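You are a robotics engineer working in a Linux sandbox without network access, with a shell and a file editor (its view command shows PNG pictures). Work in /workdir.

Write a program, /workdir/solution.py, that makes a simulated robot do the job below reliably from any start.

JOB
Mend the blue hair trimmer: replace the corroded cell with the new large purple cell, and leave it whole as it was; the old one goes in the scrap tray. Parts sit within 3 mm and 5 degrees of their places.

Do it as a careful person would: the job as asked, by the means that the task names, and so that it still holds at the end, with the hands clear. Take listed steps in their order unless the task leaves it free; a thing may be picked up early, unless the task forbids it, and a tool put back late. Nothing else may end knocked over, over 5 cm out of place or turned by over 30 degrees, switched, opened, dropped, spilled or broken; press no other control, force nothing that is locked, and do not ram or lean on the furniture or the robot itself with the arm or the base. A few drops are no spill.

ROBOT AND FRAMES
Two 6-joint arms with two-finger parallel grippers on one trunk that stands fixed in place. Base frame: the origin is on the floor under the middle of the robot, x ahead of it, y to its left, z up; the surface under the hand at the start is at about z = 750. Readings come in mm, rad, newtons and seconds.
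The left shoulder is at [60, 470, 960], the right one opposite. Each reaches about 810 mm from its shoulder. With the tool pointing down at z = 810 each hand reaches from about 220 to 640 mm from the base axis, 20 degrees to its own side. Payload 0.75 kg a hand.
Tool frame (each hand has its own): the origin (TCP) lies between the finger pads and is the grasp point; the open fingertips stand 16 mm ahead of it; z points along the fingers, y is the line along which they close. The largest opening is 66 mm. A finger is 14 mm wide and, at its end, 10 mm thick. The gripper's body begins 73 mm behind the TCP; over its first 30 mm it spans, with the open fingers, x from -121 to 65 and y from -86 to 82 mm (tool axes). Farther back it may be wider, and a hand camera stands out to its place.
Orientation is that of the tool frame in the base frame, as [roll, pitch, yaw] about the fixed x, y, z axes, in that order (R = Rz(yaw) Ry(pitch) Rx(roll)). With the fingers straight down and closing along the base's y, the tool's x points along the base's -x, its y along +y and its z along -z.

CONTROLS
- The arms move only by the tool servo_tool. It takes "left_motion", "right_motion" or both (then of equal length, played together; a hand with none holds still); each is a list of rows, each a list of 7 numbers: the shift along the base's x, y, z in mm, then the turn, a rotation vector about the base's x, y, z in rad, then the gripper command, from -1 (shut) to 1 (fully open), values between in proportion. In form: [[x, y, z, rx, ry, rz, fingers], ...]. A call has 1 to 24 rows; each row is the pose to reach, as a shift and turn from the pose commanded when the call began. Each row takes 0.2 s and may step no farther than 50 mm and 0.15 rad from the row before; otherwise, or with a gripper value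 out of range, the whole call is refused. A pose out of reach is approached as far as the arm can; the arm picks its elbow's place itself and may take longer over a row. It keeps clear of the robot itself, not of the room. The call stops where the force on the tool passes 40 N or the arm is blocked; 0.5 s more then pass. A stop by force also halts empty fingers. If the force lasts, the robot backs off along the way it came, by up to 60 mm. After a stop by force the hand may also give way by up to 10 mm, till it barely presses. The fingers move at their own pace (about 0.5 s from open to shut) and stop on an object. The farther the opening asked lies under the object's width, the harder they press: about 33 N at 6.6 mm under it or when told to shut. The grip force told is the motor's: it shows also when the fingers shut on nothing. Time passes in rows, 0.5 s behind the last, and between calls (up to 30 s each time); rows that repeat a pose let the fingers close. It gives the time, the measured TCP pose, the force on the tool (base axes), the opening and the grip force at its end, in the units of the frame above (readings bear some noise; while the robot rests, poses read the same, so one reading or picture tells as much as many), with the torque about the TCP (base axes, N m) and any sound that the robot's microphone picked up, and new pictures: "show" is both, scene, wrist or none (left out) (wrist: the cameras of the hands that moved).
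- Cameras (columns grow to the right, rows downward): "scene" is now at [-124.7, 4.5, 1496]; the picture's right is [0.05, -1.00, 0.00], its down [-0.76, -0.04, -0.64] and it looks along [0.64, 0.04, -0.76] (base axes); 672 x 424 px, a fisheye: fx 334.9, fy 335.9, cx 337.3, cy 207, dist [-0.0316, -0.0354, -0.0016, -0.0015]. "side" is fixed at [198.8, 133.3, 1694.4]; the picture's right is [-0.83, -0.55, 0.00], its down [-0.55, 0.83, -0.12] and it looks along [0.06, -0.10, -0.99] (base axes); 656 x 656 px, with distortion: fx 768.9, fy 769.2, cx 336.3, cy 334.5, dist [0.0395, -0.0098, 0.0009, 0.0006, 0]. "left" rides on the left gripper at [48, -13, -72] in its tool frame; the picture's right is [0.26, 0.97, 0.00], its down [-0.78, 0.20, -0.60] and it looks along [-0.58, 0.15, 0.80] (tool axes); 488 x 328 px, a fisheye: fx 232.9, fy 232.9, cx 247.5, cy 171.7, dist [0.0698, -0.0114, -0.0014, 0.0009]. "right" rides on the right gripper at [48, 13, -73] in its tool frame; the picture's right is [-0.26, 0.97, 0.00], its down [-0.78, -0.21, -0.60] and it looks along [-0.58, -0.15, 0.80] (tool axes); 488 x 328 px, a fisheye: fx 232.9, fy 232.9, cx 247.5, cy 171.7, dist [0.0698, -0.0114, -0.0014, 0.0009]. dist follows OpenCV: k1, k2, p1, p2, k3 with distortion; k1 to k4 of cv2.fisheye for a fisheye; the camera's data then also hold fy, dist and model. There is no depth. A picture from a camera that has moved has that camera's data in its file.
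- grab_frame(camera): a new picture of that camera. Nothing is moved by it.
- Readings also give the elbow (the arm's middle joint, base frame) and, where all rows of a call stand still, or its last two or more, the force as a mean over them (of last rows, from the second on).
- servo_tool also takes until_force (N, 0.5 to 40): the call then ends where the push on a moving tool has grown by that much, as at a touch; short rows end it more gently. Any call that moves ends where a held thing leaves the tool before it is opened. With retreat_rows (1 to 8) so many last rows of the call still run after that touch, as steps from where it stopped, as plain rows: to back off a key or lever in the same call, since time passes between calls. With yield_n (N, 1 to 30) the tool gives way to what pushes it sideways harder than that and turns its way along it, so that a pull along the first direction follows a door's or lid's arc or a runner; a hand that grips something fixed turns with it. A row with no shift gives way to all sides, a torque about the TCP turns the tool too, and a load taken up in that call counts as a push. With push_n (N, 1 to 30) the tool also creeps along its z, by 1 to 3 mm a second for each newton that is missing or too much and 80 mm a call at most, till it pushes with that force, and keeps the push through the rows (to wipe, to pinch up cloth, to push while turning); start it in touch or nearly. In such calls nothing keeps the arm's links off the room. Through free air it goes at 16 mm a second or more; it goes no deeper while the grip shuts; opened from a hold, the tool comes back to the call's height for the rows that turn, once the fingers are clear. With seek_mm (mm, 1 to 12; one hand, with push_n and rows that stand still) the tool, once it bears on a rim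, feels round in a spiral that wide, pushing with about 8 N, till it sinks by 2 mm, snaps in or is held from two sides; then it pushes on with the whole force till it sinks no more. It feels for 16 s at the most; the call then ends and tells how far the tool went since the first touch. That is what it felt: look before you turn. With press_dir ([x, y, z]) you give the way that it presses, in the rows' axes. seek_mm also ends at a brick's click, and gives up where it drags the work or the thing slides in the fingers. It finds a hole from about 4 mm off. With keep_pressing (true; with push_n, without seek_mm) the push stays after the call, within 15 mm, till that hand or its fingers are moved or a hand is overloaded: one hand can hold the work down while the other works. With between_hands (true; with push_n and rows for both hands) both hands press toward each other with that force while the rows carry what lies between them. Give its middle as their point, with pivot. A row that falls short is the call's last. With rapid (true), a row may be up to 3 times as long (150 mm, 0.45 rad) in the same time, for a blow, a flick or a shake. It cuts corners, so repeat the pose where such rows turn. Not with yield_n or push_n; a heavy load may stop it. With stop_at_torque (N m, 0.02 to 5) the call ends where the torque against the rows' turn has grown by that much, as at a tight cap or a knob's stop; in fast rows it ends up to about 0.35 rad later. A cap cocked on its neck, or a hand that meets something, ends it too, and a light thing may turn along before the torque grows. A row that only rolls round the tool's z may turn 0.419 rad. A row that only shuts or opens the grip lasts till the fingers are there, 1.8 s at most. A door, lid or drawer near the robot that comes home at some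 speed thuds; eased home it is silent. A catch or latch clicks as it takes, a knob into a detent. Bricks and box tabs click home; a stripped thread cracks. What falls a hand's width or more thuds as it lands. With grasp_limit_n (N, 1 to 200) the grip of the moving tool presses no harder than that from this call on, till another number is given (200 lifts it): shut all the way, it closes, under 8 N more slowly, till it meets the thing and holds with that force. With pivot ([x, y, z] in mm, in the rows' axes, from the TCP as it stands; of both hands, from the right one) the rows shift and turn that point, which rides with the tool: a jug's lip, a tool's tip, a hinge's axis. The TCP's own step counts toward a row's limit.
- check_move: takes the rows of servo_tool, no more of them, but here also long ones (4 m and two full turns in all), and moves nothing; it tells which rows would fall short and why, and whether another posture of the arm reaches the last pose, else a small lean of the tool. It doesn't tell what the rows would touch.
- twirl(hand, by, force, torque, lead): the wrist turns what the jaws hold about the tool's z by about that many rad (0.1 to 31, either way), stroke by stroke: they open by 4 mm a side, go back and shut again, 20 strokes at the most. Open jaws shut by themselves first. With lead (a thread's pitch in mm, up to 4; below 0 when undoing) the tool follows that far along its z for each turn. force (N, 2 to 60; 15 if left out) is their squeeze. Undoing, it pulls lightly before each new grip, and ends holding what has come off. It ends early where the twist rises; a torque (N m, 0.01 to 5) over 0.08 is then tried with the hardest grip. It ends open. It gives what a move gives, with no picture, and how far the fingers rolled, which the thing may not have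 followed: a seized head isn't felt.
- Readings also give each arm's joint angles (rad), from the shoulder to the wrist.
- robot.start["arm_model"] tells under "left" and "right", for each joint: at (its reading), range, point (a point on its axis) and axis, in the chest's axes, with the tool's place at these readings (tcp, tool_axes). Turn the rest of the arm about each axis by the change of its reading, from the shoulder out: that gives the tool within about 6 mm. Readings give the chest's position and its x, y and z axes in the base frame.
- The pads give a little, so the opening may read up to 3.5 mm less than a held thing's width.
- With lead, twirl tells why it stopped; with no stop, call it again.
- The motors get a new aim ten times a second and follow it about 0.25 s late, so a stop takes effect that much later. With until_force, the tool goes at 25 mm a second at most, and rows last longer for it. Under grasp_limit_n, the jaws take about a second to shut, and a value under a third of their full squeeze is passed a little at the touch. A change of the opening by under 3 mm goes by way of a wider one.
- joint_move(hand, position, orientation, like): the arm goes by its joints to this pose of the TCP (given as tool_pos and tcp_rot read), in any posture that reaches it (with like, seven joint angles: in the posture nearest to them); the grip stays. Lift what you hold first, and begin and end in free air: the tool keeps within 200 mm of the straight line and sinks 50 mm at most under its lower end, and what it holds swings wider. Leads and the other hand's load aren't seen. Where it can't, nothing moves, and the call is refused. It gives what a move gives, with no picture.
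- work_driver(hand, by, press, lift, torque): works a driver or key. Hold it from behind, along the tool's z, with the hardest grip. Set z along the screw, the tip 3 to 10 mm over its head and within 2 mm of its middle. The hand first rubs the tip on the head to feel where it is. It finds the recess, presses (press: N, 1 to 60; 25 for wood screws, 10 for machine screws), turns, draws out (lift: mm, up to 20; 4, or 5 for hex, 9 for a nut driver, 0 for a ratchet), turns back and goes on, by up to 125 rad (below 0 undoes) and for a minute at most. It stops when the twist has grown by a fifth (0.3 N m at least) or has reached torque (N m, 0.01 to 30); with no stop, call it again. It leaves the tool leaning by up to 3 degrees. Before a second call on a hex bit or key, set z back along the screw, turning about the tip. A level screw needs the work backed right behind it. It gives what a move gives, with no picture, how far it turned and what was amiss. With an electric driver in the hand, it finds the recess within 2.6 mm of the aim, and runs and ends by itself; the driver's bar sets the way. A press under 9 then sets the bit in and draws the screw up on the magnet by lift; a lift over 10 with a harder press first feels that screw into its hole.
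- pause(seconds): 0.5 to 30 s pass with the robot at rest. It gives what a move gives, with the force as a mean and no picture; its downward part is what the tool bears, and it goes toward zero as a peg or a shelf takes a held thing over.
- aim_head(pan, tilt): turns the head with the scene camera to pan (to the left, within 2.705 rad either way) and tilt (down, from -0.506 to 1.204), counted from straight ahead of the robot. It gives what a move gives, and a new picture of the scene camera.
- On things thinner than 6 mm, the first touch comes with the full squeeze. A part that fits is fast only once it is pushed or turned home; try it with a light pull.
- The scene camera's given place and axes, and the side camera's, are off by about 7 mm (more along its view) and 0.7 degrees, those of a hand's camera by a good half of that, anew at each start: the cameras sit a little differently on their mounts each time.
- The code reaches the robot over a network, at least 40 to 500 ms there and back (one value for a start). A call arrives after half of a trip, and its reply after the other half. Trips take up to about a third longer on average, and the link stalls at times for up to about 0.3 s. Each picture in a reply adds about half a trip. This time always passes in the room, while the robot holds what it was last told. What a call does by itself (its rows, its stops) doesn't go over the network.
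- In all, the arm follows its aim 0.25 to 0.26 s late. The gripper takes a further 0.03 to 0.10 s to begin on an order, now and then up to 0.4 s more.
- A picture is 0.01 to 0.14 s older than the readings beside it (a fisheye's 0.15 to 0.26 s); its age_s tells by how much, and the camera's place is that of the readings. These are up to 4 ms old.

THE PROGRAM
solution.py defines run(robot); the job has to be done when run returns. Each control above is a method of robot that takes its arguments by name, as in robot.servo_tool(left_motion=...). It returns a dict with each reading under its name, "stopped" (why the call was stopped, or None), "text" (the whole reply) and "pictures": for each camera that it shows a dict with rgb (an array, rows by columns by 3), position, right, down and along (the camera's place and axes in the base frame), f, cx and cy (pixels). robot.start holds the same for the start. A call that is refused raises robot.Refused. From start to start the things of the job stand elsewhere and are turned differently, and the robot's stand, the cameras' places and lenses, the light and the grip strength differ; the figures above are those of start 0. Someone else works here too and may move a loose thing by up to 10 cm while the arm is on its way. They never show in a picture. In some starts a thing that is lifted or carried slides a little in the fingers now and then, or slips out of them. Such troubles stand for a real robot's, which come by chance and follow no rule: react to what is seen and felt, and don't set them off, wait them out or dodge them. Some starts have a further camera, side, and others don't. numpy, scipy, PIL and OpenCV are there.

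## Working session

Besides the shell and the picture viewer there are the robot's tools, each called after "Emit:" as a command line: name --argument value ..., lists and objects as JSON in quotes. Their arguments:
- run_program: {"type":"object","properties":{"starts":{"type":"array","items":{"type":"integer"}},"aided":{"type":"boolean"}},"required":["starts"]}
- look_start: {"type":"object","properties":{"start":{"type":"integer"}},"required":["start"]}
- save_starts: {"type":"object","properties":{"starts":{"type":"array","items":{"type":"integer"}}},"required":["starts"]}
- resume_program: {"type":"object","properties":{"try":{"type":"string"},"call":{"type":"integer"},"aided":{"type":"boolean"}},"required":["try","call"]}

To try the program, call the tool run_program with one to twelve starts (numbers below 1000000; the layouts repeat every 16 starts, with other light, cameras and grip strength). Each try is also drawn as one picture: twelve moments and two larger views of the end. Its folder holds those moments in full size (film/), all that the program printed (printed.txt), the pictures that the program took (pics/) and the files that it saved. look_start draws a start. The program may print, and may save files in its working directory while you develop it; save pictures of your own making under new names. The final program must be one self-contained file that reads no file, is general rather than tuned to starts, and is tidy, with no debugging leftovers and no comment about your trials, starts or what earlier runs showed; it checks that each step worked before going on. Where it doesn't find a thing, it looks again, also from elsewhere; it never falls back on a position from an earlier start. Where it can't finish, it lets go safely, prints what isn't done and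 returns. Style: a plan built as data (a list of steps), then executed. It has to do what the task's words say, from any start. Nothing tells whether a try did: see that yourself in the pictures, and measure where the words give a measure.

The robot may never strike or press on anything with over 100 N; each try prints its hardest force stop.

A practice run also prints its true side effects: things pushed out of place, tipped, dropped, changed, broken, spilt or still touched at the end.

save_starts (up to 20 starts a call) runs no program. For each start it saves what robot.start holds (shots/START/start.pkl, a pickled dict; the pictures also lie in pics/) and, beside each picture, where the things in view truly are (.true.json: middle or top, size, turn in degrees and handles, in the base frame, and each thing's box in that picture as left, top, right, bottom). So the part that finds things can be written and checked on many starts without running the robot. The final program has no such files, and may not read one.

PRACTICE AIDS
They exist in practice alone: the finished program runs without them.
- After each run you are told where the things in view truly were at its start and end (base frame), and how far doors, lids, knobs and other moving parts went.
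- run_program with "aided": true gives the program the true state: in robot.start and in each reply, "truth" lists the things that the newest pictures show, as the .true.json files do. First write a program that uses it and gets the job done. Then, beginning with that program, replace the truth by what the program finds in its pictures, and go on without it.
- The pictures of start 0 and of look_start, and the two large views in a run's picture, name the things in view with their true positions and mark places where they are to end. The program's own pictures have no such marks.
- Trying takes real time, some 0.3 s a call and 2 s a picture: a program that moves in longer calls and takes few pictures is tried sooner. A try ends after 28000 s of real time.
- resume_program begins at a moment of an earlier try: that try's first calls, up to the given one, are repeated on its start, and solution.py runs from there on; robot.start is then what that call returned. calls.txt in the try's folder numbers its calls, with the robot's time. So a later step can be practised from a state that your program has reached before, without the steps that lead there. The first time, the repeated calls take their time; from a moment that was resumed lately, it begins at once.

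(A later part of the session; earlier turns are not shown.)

View /workdir/v/m.png

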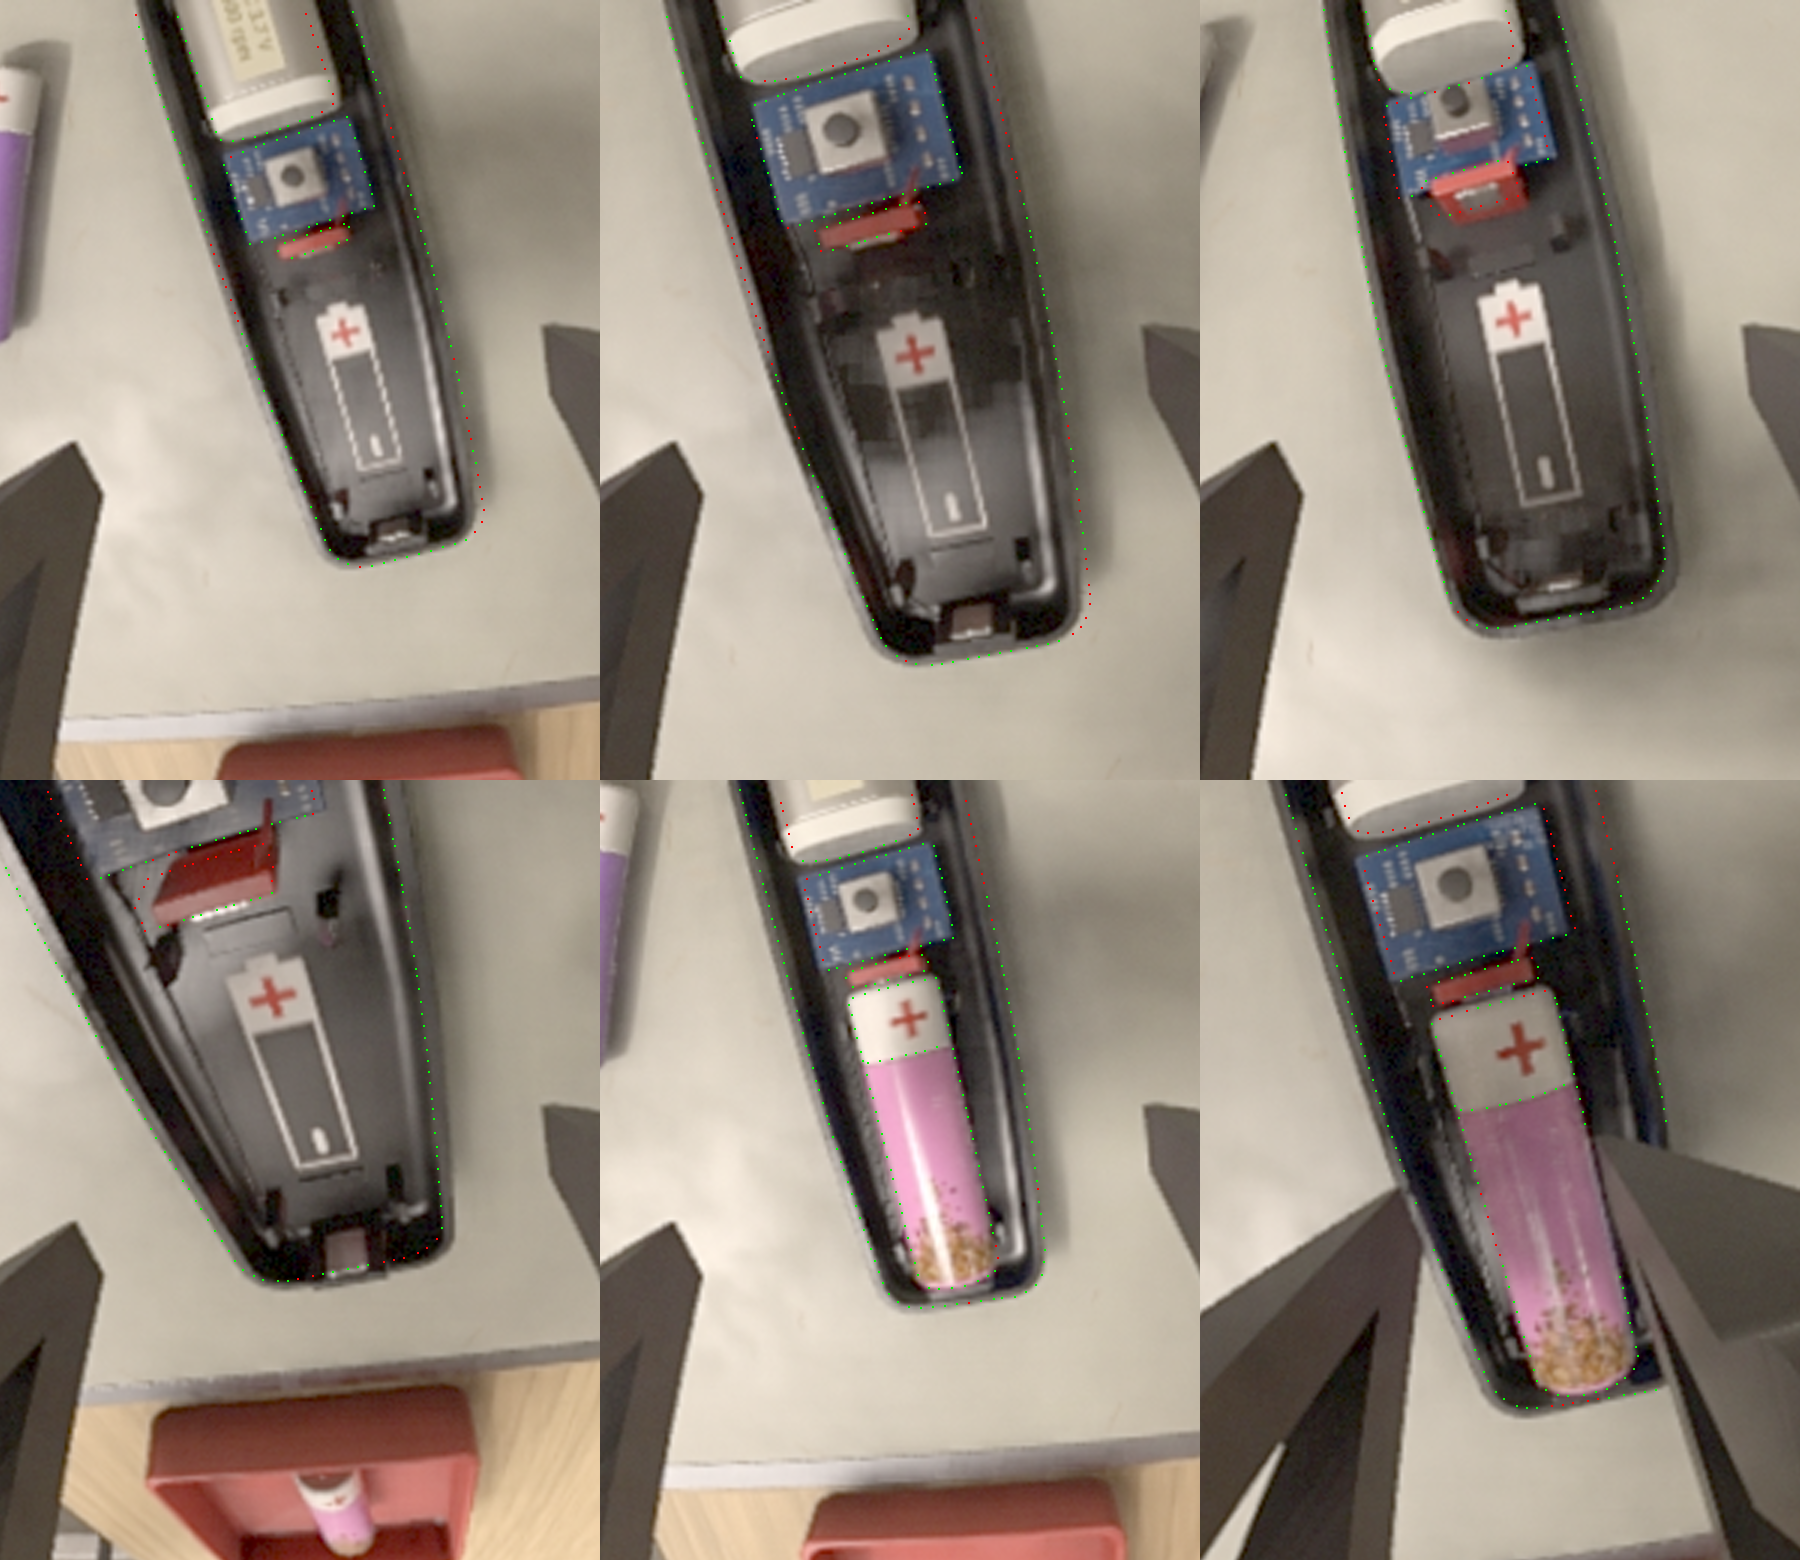

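```bash
cd /workdir && ls && wc -l src/*.py *.py && cat src/a_geometry.py src/c_camera.py
```

```text
__pycache__
cal.py
cams.pkl
data.py
dev.py
kin.py
lib.py
mont.py
opar.pkl
opar2.pkl
par.pkl
par2.pkl
pics
runs
seen.pkl
shots
shp.py
solution.py
src
start0
t1.py
t10.py
t11.py
t12.py
t13.py
t14.py
t15.py
t16.py
t2.py
t3.py
t4.py
t5.py
t6.py
t7.py
t8.py
t9.py
tools_list.py
v
  123 src/a_geometry.py
   39 src/c_camera.py
  150 src/d_fit.py
   25 src/e_shapes.py
  264 src/f_arm.py
   49 cal.py
   24 data.py
   53 dev.py
   28 kin.py
   48 lib.py
   11 mont.py
  105 shp.py
   22 solution.py
   14 t1.py
   15 t10.py
   11 t11.py
   17 t12.py
   13 t13.py
    9 t14.py
   18 t15.py
   14 t16.py
   24 t2.py
   54 t3.py
   32 t4.py
   14 t5.py
   27 t6.py
   11 t7.py
   24 t8.py
   19 t9.py
   14 tools_list.py
 1271 total
import math
from collections import namedtuple

import cv2
import numpy as np
from scipy import linalg, ndimage
from scipy.spatial.transform import Rotation

# ---------------------------------------------------------------- geometry

BENCH_Z = 750.0
UP = np.array([0.0, 0.0, 1.0])
TOOL_DOWN = np.diag([-1.0, 1.0, -1.0])


class Failure(Exception):
    """A step can't be done."""


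def rotation(vector):
    return Rotation.from_rotvec(np.asarray(vector, float)).as_matrix()


def rotation_vector(matrix):
    return Rotation.from_matrix(matrix).as_rotvec()


def wrap(angle):
    return (angle + math.pi) % (2 * math.pi) - math.pi


def pose(position=(0, 0, 0), axes=None):
    result = np.eye(4)
    result[:3, 3] = position
    if axes is not None:
        result[:3, :3] = axes
    return result


def flat_pose(x, y, yaw, z=BENCH_Z):
    return pose((x, y, z), rotation(UP * yaw))


def tool_pose(position, heading, lean=0.0):
    """Fingers down, camera looking toward `heading`; a positive lean moves the wrist that way."""
    return pose(position, rotation(UP * heading) @ rotation((0, lean, 0)) @ TOOL_DOWN)


def inverse(frame):
    return pose(-frame[:3, :3].T @ frame[:3, 3], frame[:3, :3].T)


def transform(frame, points):
    return np.asarray(points, float) @ frame[:3, :3].T + frame[:3, 3]


def shifted(frame, shift):
    return pose(frame[:3, 3] + shift, frame[:3, :3])


def yaw_of(frame):
    return math.atan2(frame[1, 0], frame[0, 0])


def difference(start, end):
    """Shift and rotation vector that lead from one pose to the other, in the outer frame."""
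    return np.r_[end[:3, 3] - start[:3, 3], rotation_vector(end[:3, :3] @ start[:3, :3].T)]


def moved(frame, change):
    return pose(frame[:3, 3] + change[:3], rotation(change[3:]) @ frame[:3, :3])


def norm(vector):
    return float(np.linalg.norm(vector))


class Kinematics:
    """Closed-form model of one arm: base yaw, shoulder, elbow, forearm roll, wrist, tool roll."""

    def __init__(self, start, hand):
        model = start["arm_model"][hand]
        points = np.array(model["point"]) + start["chest position"]
        tcp = np.array(model["tcp"]) + start["chest position"]
        self.shoulder = points[1]
        self.upper = norm(points[3] - points[1])
        self.fore = norm(points[5] - points[3])
        self.hand = norm(tcp - points[5])

    def forward(self, q):
        turn = rotation(UP * q[0])
        upper = turn @ rotation((0, q[1], 0))
        fore = upper @ rotation((0, q[2], 0))
        axes = fore @ Rotation.from_euler("ZYZ", q[3:]).as_matrix()
        return pose(self.shoulder + self.upper * upper[:, 2] + self.fore * fore[:, 2]
                    + self.hand * axes[:, 2], axes)

    def joints(self, frame):
        """Joint angles for a tool pose, or None if it is too far away."""
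        x, y, z = frame[:3, 3] - self.hand * frame[:3, 2] - self.shoulder
        cosine = (x * x + y * y + z * z - self.upper ** 2 - self.fore ** 2) / (2 * self.upper * self.fore)
        if abs(cosine) >= 1:
            return None
        elbow = math.acos(cosine)
        shoulder = math.atan2(math.hypot(x, y), z) - math.atan2(
            self.fore * math.sin(elbow), self.upper + self.fore * cosine)
        yaw = math.atan2(y, x)
        wrist = (rotation(UP * yaw) @ rotation((0, shoulder + elbow, 0))).T @ frame[:3, :3]
        return np.array([yaw, shoulder, elbow, math.atan2(wrist[1, 2], wrist[0, 2]),
                         math.acos(np.clip(wrist[2, 2], -1, 1)), math.atan2(wrist[2, 1], -wrist[2, 0])])

    def torques(self, q, force):
        """Joint torques (N m) with which the tool exerts a force (N)."""
        here = self.forward(q)[:3, 3]
        return np.array([(self.forward(q + 1e-4 * axis)[:3, 3] - here) @ force for axis in np.eye(6)]) * 10

    def margin(self, frame):
        """How far (rad) a pose keeps from joint limits and singular postures; below 0 it is unusable."""
        q = self.joints(frame)
        if q is None:
            return -1.0
        return min(1.38 - q[1], q[2] - 0.25, 2.6 - q[2], 1.9 - abs(q[3]), q[4] - 0.25, 2.12 - q[4],
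                   2.97 - abs(q[5]))


# ---------------------------------------------------------------- cameras

class View:
    """A picture with its lens model and the camera's pose as the robot reads it."""

    def __init__(self, picture):
        self.rgb = picture["rgb"].astype(np.float32)
        self.tone = np.sqrt(self.rgb + 4)
        axes = np.array([picture["right"], picture["down"], picture["along"]], float).T
        self.pose = pose(picture["position"], Rotation.from_matrix(axes).as_matrix())
        self.focal = np.array([picture["f"], picture.get("fy", picture["f"])], float)
        self.centre = np.array([picture["cx"], picture["cy"]], float)
        self.dist = np.r_[np.array(picture.get("dist", ()), float), np.zeros(5)][:5]
        self.fisheye = picture.get("model") == "fisheye"

    def project(self, points):
        """Pixels of points given in the camera's frame."""
        x, y, z = np.moveaxis(points, -1, 0)
        k = self.dist
        if self.fisheye:
            radius = np.hypot(x, y) + 1e-9
            angle = np.minimum(np.arctan2(radius, z), 1.45)
            a = angle * angle
            scale = angle * (1 + a * (k[0] + a * (k[1] + a * (k[2] + a * k[3])))) / radius
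            u, v = x * scale, y * scale
        else:
            x, y = x / np.maximum(z, 1), y / np.maximum(z, 1)
            a = np.minimum(x * x + y * y, 1.5)
            scale = 1 + a * (k[0] + a * (k[1] + a * k[4]))
            u = x * scale + 2 * k[2] * x * y + k[3] * (a + 2 * x * x)
            v = y * scale + k[2] * (a + 2 * y * y) + 2 * k[3] * x * y
        return np.stack([u, v], -1) * self.focal + self.centre

    def sample(self, image, pixels, outside=0):
        """Values of an image at a 2-D array of pixel positions."""
        return cv2.remap(image, pixels.astype(np.float32), None, cv2.INTER_LINEAR,
                         borderMode=cv2.BORDER_CONSTANT, borderValue=(outside,) * 3)
```

```bash
cd /workdir && cat src/d_fit.py src/e_shapes.py
```

```text
# ---------------------------------------------------------------- fitting shapes to pictures

def unit(vectors):
    return vectors / (np.linalg.norm(vectors, axis=-1, keepdims=True) + 1e-12)


def densify(line, spacing=1.0):
    along = np.r_[0, np.cumsum(np.linalg.norm(np.diff(line[:, :3], axis=0), axis=1))]
    places = np.linspace(0, along[-1], int(along[-1] / spacing) + 2)
    return np.stack([np.interp(places, along, column) for column in line.T], 1)


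class Solid:
    """A convex part. Its outline is an edge, across which the colour changes by `tint` going in."""

    def __init__(self, points, tint=None, behind=()):
        self.points, self.tint, self.behind = np.asarray(points, float), tint, behind

    def curve(self, seen):
        rays = unit(transform(seen, self.points))
        axis = unit(unit(rays.min(0) + rays.max(0)) + unit(rays.mean(0)))
        side = unit(np.cross(axis, (0.3, 0.9, -0.3)))
        flat = rays @ np.stack([side, np.cross(axis, side)], 1) / np.maximum(rays @ axis, 0.02)[:, None]
        order = cv2.convexHull(flat.astype(np.float32), returnPoints=False)[:, 0]
        points = densify(self.points[np.r_[order, order[0]]])
        return points, np.ones(len(points), bool)

    def mask(self, view, seen):
        image = np.zeros(view.rgb.shape[:2], np.uint8)
        pixels = view.project(transform(seen, self.curve(seen)[0]))
        return cv2.fillPoly(image, [np.round(pixels).astype(np.int32)], 1)


class Seam:
    """A line on a surface; seen from outside, the colour to its right differs by `tint`."""

    def __init__(self, points, normals, tint, behind=()):
        line = densify(np.hstack([points, np.broadcast_to(normals, np.shape(points))]))
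        self.points, self.normals, self.tint, self.behind = line[:, :3], unit(line[:, 3:]), tint, behind

    def curve(self, seen):
        toward_camera = unit(inverse(seen)[:3, 3] - self.points)
        return self.points, (toward_camera * self.normals).sum(1) > 0.25


def edge_points(view, features, seen, hidden):
    """Points about 4 pixels apart on the visible edges: 3-D places, image normals, tints."""
    height, width = hidden.shape
    found = []
    for feature in features:
        points, visible = feature.curve(seen)
        pixels = view.project(transform(seen, points))
        steps = np.gradient(pixels, axis=0)
        along = np.cumsum(np.linalg.norm(steps, axis=1))
        visible = visible & (np.diff(along // 4, prepend=0) > 0)
        blocked = hidden
        for solid in feature.behind:
            blocked = blocked | cv2.dilate(solid.mask(view, seen), np.ones((3, 3)))
        column, row = np.round(pixels).astype(int).T
        visible &= (column > 2) & (column < width - 3) & (row > 2) & (row < height - 3)
        visible[visible] = blocked[row[visible], column[visible]] == 0
        normals = unit(steps[visible]) @ np.array([[0, 1], [-1, 0]])
        tints = np.tile(feature.tint if feature.tint is not None else (0, 0, 0), (visible.sum(), 1))
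        found.append(np.hstack([points[visible], normals, tints]))
    found = np.vstack(found)
    return found[:, :3], found[:, 3:5], found[:, 5:]


def match_edges(view, pixels, normals, tints, reach):
    """How far along each normal the best edge lies, and how much it counts (0 to 1)."""
    offsets = np.arange(-reach - 1.5, reach + 1.51, 0.5)
    tangents = normals[:, ::-1] * (1, -1)
    lines = pixels[:, None] + offsets[None, :, None] * normals[:, None]
    colours = sum(view.sample(view.tone, lines + side * tangents[:, None]) for side in (-1.3, 0, 1.3)) / 3
    change = colours[:, 4:] - colours[:, :-4]
    offsets = offsets[2:-2]
    strength = np.where(tints.any(1)[:, None], np.einsum("nkc,nc->nk", change, tints),
                        np.linalg.norm(change, axis=2) / 1.7)
    before, middle, after = strength[:, :-2], strength[:, 1:-1], strength[:, 2:]
    peaks = (middle > before) & (middle >= after) & (middle > 0)
    merit = peaks * np.sqrt(np.abs(middle)) * np.exp(-0.5 * (offsets[1:-1] / (0.7 * reach)) ** 2)
    rows, best = np.arange(len(pixels)), merit.argmax(1)
    before, middle, after = before[rows, best], middle[rows, best], after[rows, best]
    fraction = 0.5 * (before - after) / np.minimum(before - 2 * middle + after, -1e-6)
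    weights = peaks[rows, best] * np.clip((middle - 0.25) / 0.9, 0, 1)
    return offsets[1:-1][best] + 0.5 * np.clip(fraction, -1, 1), weights


Fit = namedtuple("Fit", "seen share count information")


def fit(view, features, guess, spread, hidden, reaches=(7, 5, 4, 3, 3, 2.5)):
    """Refine a thing's pose in the camera's frame.

    `spread` is how uncertain the guess is: three shifts and three turns in the thing's own axes.
    Gives the pose, the share and number of its edges that were found, and what they tell of it.
    """
    seen = guess
    stiffness = np.diag(1 / np.asarray(spread, float) ** 2)
    for reach in reaches:
        points, normals, tints = edge_points(view, features, seen, hidden)
        if len(points) < 10:
            return Fit(guess, 0.0, 0, None)
        pixels = view.project(transform(seen, points))
        offsets, weights = match_edges(view, pixels, normals, tints, reach)
        slopes = np.stack([((view.project(transform(seen, points + 0.1 * axis)) - pixels) * normals).sum(1)
                           for axis in np.eye(3)], 1) / 0.1
        jacobian = np.hstack([slopes, np.cross(points, slopes)])
        pull = difference(np.eye(4), inverse(seen) @ guess)
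        step = np.zeros(6)
        for scale in np.array([0.6, 0.4, 0.3, 0.25, 0.25]) * reach:
            misses = offsets - jacobian @ step
            trust = weights / (1 + (misses / scale) ** 2) ** 2 / max(1.0, scale) ** 2
            step = np.linalg.solve(jacobian.T * trust @ jacobian + stiffness,
                                   jacobian.T * trust @ offsets + stiffness @ pull)
        seen = seen @ moved(np.eye(4), step)
    good = (weights > 0.2) & (np.abs(offsets - jacobian @ step) < 1.2)
    return Fit(seen, float(good.mean()), int(good.sum()), jacobian.T * trust @ jacobian)


def best_fit(view, features, guess, spread, hidden, shifts, yaws=(0.0,), tries=3):
    """Like `fit`, but first looks for the thing at these shifts and yaws from the guess."""
    points, normals, tints = edge_points(view, features, guess, hidden)
    tinted = np.flatnonzero(tints.any(1))
    if len(tinted) < 12:
        return Fit(guess, 0.0, 0, None)
    chosen = tinted[::max(1, len(tinted) // 60)]
    points, normals, tints = points[chosen], normals[chosen], tints[chosen]
    contrast = []
    for yaw in yaws:
        pixels = view.project(transform(guess, points @ rotation(UP * yaw).T + shifts[:, None]))
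        change = view.sample(view.tone, pixels + 3 * normals) - view.sample(view.tone, pixels - 3 * normals)
        contrast.append(np.clip((change * tints).sum(2), -1, 2).mean(1))
    contrast = np.array(contrast)
    results = []
    for _ in range(tries):
        turn, place = np.unravel_index(contrast.argmax(), contrast.shape)
        contrast[:, np.linalg.norm(shifts - shifts[place], axis=1) < 4] = -9
        results.append(fit(view, features, guess @ pose(shifts[place], rotation(UP * yaws[turn])), spread, hidden))
        if results[-1].share > 0.82:
            break
    return max(results, key=lambda result: result.share)


def lattice(*reaches, step=2.0):
    """A grid of shifts about zero."""
    axes = [np.arange(-(reach // step), reach // step + 1) * step for reach in reaches]
    return np.stack(np.meshgrid(*axes), -1).reshape(-1, 3)


# ---------------------------------------------------------------- shapes (mm)

DARKER = (-0.33, -0.33, -0.33)
LESS_RED = (-0.7, -0.3, 0.0)
MORE_RED = (0.7, 0.3, 0.0)


def finger_edges(width):
    """The fingertips' outline as the hand's camera sees it, in the tool frame."""
    edges = []
    for side in (1, -1):
        line = np.array([(14.8, 16.3, -15), (8.9, 0.5, 17), (-1.5, 0.5, 15.8), (-19.9, 5.6, -35)])
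        line = ((line + (0, width / 2, 0)) * (1, side, 1))[::-side]
        for start, end in zip(line, line[1:]):
            trim = 1.2 * unit(end - start)
            edges.append(Seam([start + trim, end - trim], (0.5, 0, -0.85), DARKER))
    return edges


def finger_solids(width):
    tip = np.array([(14.8, 16.3, -15), (8.9, 0.5, 17), (-1.5, 0.5, 15.8), (-19.9, 5.6, -35),
                    (-30, 8, -62), (20, 6, -35), (24, 40, -45), (20, 40, -70)])
    return [Solid((tip + (0, width / 2, 0)) * (1, side, 1)) for side in (1, -1)]
```

```bash
cd /workdir && cat src/f_arm.py dev.py
```

```text
# ---------------------------------------------------------------- arms

# Joint friction: how far the command leads a joint (rad) when it moves one way or the other.
LEAD_RISING = np.array([0.001, -0.005, 0.001, 0.005, 0.002, 0.001])
LEAD_FALLING = np.array([-0.001, -0.035, -0.014, -0.003, -0.005, -0.001])
JOINT_STIFFNESS = np.array([34.0, 205.0, 175.0, 8.0, 29.0, 8.0])
FULL_OPENING = 66.0
MAX_ROWS = 24


class Arm:
    """One arm and its camera. Poses are true ones: the readings, corrected by what the camera saw."""

    def __init__(self, rig, hand):
        self.rig, self.hand = rig, hand
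        self.kinematics = Kinematics(rig.reply, hand)
        self.command = self.read_pose
        self.fingers = 1.0
        self.offset, self.turn = np.zeros(3), np.eye(3)
        self.states = rig.belief.extend(self, [5] * 3 + [0.04] * 3)
        self.last_look = self.read_pose
        self.given_mount = inverse(self.read_pose) @ View(rig.reply["pictures"][hand]).pose
        self.mount, self.mount_samples = self.given_mount, []

    def reading(self, name):
        return self.rig.reply[f"{self.hand}_{name}"]

    @property
    def read_pose(self):
        return pose(self.reading("tool_pos"), Rotation.from_euler("xyz", self.reading("tcp_rot")).as_matrix())

    @property
    def pose(self):
        read = self.read_pose
        return pose(read[:3, 3] + self.offset, self.turn @ read[:3, :3])

    @property
    def width(self):
        return self.reading("width")

    @property
    def force(self):
        return np.array(self.rig.reply.get(self.hand + "_mean force", self.reading("force")))

    def correct(self, change):
        self.offset, self.turn = self.offset + change[:3], rotation(change[3:]) @ self.turn

    def as_read(self, frame):
        return pose(frame[:3, 3] - self.offset, self.turn.T @ frame[:3, :3])

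    def margin(self, frame):
        return self.kinematics.margin(self.as_read(frame))

    def send(self, commands, **options):
        """Play commanded poses; returns False if the robot stopped early."""
        for first in range(0, len(commands), MAX_ROWS):
            part = commands[first:first + MAX_ROWS]
            rows = [[*map(float, difference(self.command, frame)), self.fingers] for frame in part]
            reply = self.rig.call("servo_tool", **{self.hand + "_motion": rows}, **options)
            self.command = part[-1]
            if reply["stopped"] or "out of reach" in reply["text"]:
                self.command = self.read_pose
                return False
        return True

    def lead(self):
        """How far the command is ahead of each joint now."""
        return self.kinematics.joints(self.command) - self.kinematics.joints(self.read_pose)

    def follow(self, path, rest=1, **options):
        """Pass through poses, commanding each joint ahead by what its friction takes."""
        before = self.kinematics.joints(self.read_pose)
        lead = self.lead()
        commands = []
        for frame in path:
            q = self.kinematics.joints(self.as_read(frame))
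            rising, falling = q - before > 0.002, q - before < -0.002
            lead = np.where(rising, LEAD_RISING, np.where(falling, LEAD_FALLING, lead))
            before = np.where(rising | falling, q, before)
            commands.append(self.kinematics.forward(q + lead))
        return self.send(commands + commands[-1:] * rest, **options)

    def line(self, target, step=20.0, **options):
        """Straight move."""
        start = self.pose
        change = difference(start, target)
        count = max(1, math.ceil(norm(change[:3]) / step), math.ceil(norm(change[3:]) / 0.07))
        return self.follow([moved(start, change * (i + 1) / count) for i in range(count)], **options)

    def swing(self, target, **options):
        """Long move by the joints, never lower than a straight line would be."""
        start = self.pose
        first, last = self.kinematics.joints(start), self.kinematics.joints(target)
        path, before = [], start
        for share in np.linspace(0, 1, 201):
            frame = self.kinematics.forward(first + (last - first) * share)
            raised = shifted(frame, UP * max(start[2, 3] + (target[2, 3] - start[2, 3]) * share - frame[2, 3], 0))
            frame = raised if self.margin(raised) > -0.1 else frame
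            change = difference(before, frame)
            if norm(change[:3]) > 22 or norm(change[3:]) > 0.09 or share == 1:
                path.append(frame)
                before = frame
        return self.follow(path, **options)

    def settle(self, target, tolerance=0.7):
        """Creep onto a pose that is already near: a joint that has stuck short is led a little more."""
        for _ in range(4):
            miss = difference(self.pose, target)
            if norm(miss[:3]) < tolerance and norm(miss[3:]) < tolerance * 0.012:
                return
            q, lead = self.kinematics.joints(self.as_read(target)), self.lead()
            way = q - self.kinematics.joints(self.read_pose)
            lead = np.where(way > 0.001, np.maximum(lead, LEAD_RISING - 0.002),
                            np.where(way < -0.001, np.minimum(lead, LEAD_FALLING + 0.002), lead))
            self.send([self.kinematics.forward(q + lead)] * 2)

    def push(self, force, rows=3):
        """Add to the force (N) that the tool exerts, by winding up each joint by its share."""
        start = self.kinematics.joints(self.command)
        change = self.kinematics.torques(self.kinematics.joints(self.read_pose), force) / JOINT_STIFFNESS
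        commands = [self.kinematics.forward(start + change * (i + 1) / rows) for i in range(rows)]
        return self.send(commands + commands[-1:] * 2)

    def grip(self, opening, **options):
        self.fingers = float(np.clip(2 * opening / FULL_OPENING - 1, -1, 1))
        return self.send([self.command] * 3, **options)

    def jump(self, target):
        """Move by joint_move, which also makes the commanded pose known."""
        self.command = self.as_read(target)
        self.rig.call("joint_move", hand=self.hand, position=self.command[:3, 3].tolist(),
                      orientation=Rotation.from_matrix(self.command[:3, :3]).as_euler("xyz").tolist())

    def measure_held(self, thing, expected, view=None):
        """The pose in the tool frame of a thing that the fingers hold, or None if it isn't there."""
        view = view or self.look()
        result = best_fit(view, thing.features, inverse(self.mount) @ expected,
                          (10, 2, 6, 0.03 * thing.roll, 0.15, 0.03), view.hidden, lattice(12, 2, 6))
        self.rig.note(self, view, thing, result)
        return self.mount @ result.seen if result.share > 0.5 and result.count > 20 else None

    def look(self):
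        """A picture from the hand, with the camera's corrected pose and the fingers masked."""
        view = View(self.rig.picture(self.hand))
        view.hidden = np.zeros(view.rgb.shape[:2], np.uint8)
        if self.width > 60 and len(self.mount_samples) < 5:
            self.measure_mount(view)
        for finger in finger_solids(self.width):
            view.hidden |= cv2.dilate(finger.mask(view, inverse(self.mount)), np.ones((7, 7)))
        view.pose = self.pose @ self.mount
        return view

    def measure_mount(self, view):
        """Where the camera really sits, from where it sees the fingertips."""
        result = best_fit(view, finger_edges(self.width), inverse(self.given_mount),
                          (4, 4, 4, 0.003, 0.003, 0.003), view.hidden, lattice(12, 9, 12, step=1.5))
        if result.share > 0.7:
            self.mount_samples.append(difference(self.given_mount, inverse(result.seen)))
            self.mount = moved(self.given_mount, np.median(self.mount_samples, axis=0))

    def locate(self, thing, reach=20.0, view=None):
        """Find a thing that lies flat near where it was; this also corrects the readings."""
        view = view or self.look()
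        belief = self.rig.belief
        belief.drift(self)
        level = belief.tilt_doubt(self) + 0.015
        result = best_fit(view, thing.features, inverse(view.pose) @ thing.pose,
                          (20, 20, 8, level * thing.roll, level, 0.1), view.hidden,
                          lattice(reach, reach, 0), np.radians([-7, -3.5, 0, 3.5, 7]))
        self.rig.note(self, view, thing, result)
        if result.share < 0.6 or result.count < 25:
            return False
        belief.update(self, thing, view.pose @ result.seen, result.information)
        return True


class Thing:
    def __init__(self, belief, name, features, roll=1.0):
        self.belief, self.name, self.features, self.roll = belief, name, features, roll
        self.states = belief.extend(self, (100, 100, 1))
        self.pose = None

    def correct(self, change):
        if self.pose is not None:
            self.pose = moved(self.pose, np.array([change[0], change[1], 0, 0, 0, change[2]]))

    def put(self, frame, doubt=15.0):
        """Take the thing to lie at a pose, give or take so many mm."""
        self.pose = frame
        self.belief.forget(self.states, (doubt, doubt, doubt * 0.004))


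class Belief:
    """Kalman filter over the errors of the arms' readings and the places of things on the bench."""

    def __init__(self):
        self.covariance = np.zeros((0, 0))
        self.owners = []

    def extend(self, owner, spread):
        self.owners.append(owner)
        first = len(self.covariance)
        self.covariance = linalg.block_diag(self.covariance, np.diag(np.square(spread)))
        return np.arange(first, first + len(spread))

    def forget(self, states, spread):
        self.covariance[states, :] = self.covariance[:, states] = 0
        self.loosen(states, spread)

    def loosen(self, states, spread):
        self.covariance[states, states] += np.square(spread)

    def tilt_doubt(self, arm):
        return math.sqrt(self.covariance[arm.states[3:5], arm.states[3:5]].max())

    def drift(self, arm):
        """The errors change with the arm's posture."""
        change = difference(arm.last_look, arm.read_pose)
        way, angle = norm(change[:3]), min(norm(change[3:]), 1.5)
        self.loosen(arm.states, [0.3 + 0.008 * way + 5 * angle] * 3 + [0.002 + 4e-5 * way + 0.025 * angle] * 3)
        arm.last_look = arm.read_pose

    def update(self, arm, thing, found, information):
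        axes = linalg.block_diag(found[:3, :3], found[:3, :3])
        noise = axes @ np.linalg.inv(information / 2 + np.diag([1e-4] * 3 + [1.0] * 3)) @ axes.T
        noise += np.diag(np.square([0.2] * 3 + [0.004] * 3))
        slopes = np.zeros((6, len(self.covariance)))
        slopes[:, arm.states] = -np.eye(6)
        slopes[:3, arm.states[3:]] = np.cross(np.eye(3), found[:3, 3] - arm.pose[:3, 3])
        slopes[[0, 1, 5], thing.states] = 1
        miss = difference(thing.pose, found)
        for states, spread in ((thing.states, (10, 10, 0.1)), (arm.states, [5] * 3 + [0.03] * 3), (None, None)):
            weight = np.linalg.inv(slopes @ self.covariance @ slopes.T + noise)
            if states is None or miss @ weight @ miss < 14:
                break
            self.loosen(states, spread)
        gain = self.covariance @ slopes.T @ weight
        self.covariance -= gain @ slopes @ self.covariance
        self.covariance = (self.covariance + self.covariance.T) / 2
        change = gain @ miss
        for owner in self.owners:
            owner.correct(change[owner.states])


class Rig:
    """The robot and its latest readings."""

    def __init__(self, robot):
        self.robot = robot
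        self.reply = robot.start
        self.belief = Belief()
        self.left, self.right = Arm(self, "left"), Arm(self, "right")

    def call(self, name, **arguments):
        self.reply = getattr(self.robot, name)(**arguments)
        return self.reply

    def picture(self, camera):
        return self.robot.grab_frame(camera=camera)["pictures"][camera]

    def note(self, *details):
        pass
import glob,pickle,sys,os,traceback,time
for _f in sorted(glob.glob('/workdir/src/*.py')): exec(compile(open(_f).read(),_f,'exec'),globals())
np.set_printoptions(precision=1,suppress=True,linewidth=170)
class Proxy:
    def __init__(s,r): s._r=r; s.start=r.start; s.Refused=r.Refused; s.log=[]; s.last=r.start
    def __getattr__(s,n):
        def f(**k):
            r=getattr(s._r,n)(**k); s.log.append((n,k,r))
            if 't' in r: s.last=r
            return r
        return f
    def truth(s,name):
        for r in [l[2] for l in s.log[::-1]]+[s.start]:
            for t in r.get('truth') or []:
                if t['name']==name and 'centre' in t: return t
def truth_pose(px,name):
    t=px.truth(name); return flat_pose(*t['centre'][:2],np.radians(t['yaw']))
def tell(arm,tag='',target=None):
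    r=arm.rig.reply; e=difference(target,arm.pose) if target is not None else difference(arm.command,arm.read_pose)
    extra=[x for x in r['text'].split('\n') if not x.startswith(('left_','right_','t:','chest','head')) and 'joints allow' not in x]
    print(f"[{len(arm.rig.robot.log)}] {tag} {arm.hand[0]} t={r['t']} p={arm.pose[:3,3]} e={e[:3]} {np.degrees(e[3:])} F={arm.force} T={np.round(norm(arm.reading('wrist_torque')),2)} w={arm.width}",*extra)
def harness(fn):
    def run(robot):
        px=Proxy(robot); old=sys.stdout; sys.stdout=open('out.txt','w',buffering=1); err=None
        try: fn(px)
        except Exception: err=traceback.format_exc(); print(err)
        sys.stdout=old
        pickle.dump((px.start,px.log),open('log.pkl','wb')); pickle.dump([n[:-1] for n in NOTES],open('notes.pkl','wb'))
        if err: print(err[-900:])
    return run
def overlay(v,feats,seen,hidden=None,s=2,im=None,gamma=0.6):
    if hidden is None: hidden=np.zeros(v.rgb.shape[:2],np.uint8)
    if im is None: im=cv2.resize((255*(v.rgb/255)**gamma).astype(np.uint8),None,fx=s,fy=s,interpolation=cv2.INTER_CUBIC)
    P,N,T=edge_points(v,feats,seen,hidden)
    if len(P)==0: return im
    px=v.project(transform(seen,P)); o,w=match_edges(v,px,N,T,2.5)
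    for p,oo,ww in zip(px,o,w):
        q=np.round(((p+.5)*s-.5)).astype(int); im[max(q[1],0):q[1]+2,max(q[0],0):q[0]+2]=(0,255,0) if ww>.2 and abs(oo)<1.2 else (255,0,0)
    return im
NOTES=[]
def _note(rig,arm,view,thing,res):
    seen,share,count=res[:3]
    n=len(rig.robot.log); f=view.pose@seen; d=difference(thing.pose,f) if thing.pose is not None else np.zeros(6)
    print(f'[{n}] see {arm.hand[0]} {thing.name} {share:.2f}/{count} at {f[:3,3]} {np.degrees(yaw_of(f)):.1f} d={d[:3]} {np.degrees(d[3:])} err={arm.offset} {np.degrees(rotation_vector(arm.turn))}')
    os.makedirs('ov',exist_ok=True); cv2.imwrite(f'ov/{n:03d}_{thing.name.replace(" ","")}.jpg',overlay(view,thing.features,seen,view.hidden)[...,::-1])
    NOTES.append((n,arm.hand,thing.name,seen,share,count,arm.mount,view.pose,view.hidden>0))
Rig.note=_note
def checkpoint(tag,rig,**state):
    robot=rig.robot; rig.robot=None
    pickle.dump((rig,state),open(f'ck_{tag}.pkl','wb')); rig.robot=robot
    print('CHECKPOINT',tag,'log',len(robot.log),'t',rig.reply['t'])
def restore(px,path):
    rig,state=pickle.load(open(path,'rb')); rig.robot=px; rig.reply={**rig.reply,**px.start}; return rig,state
```

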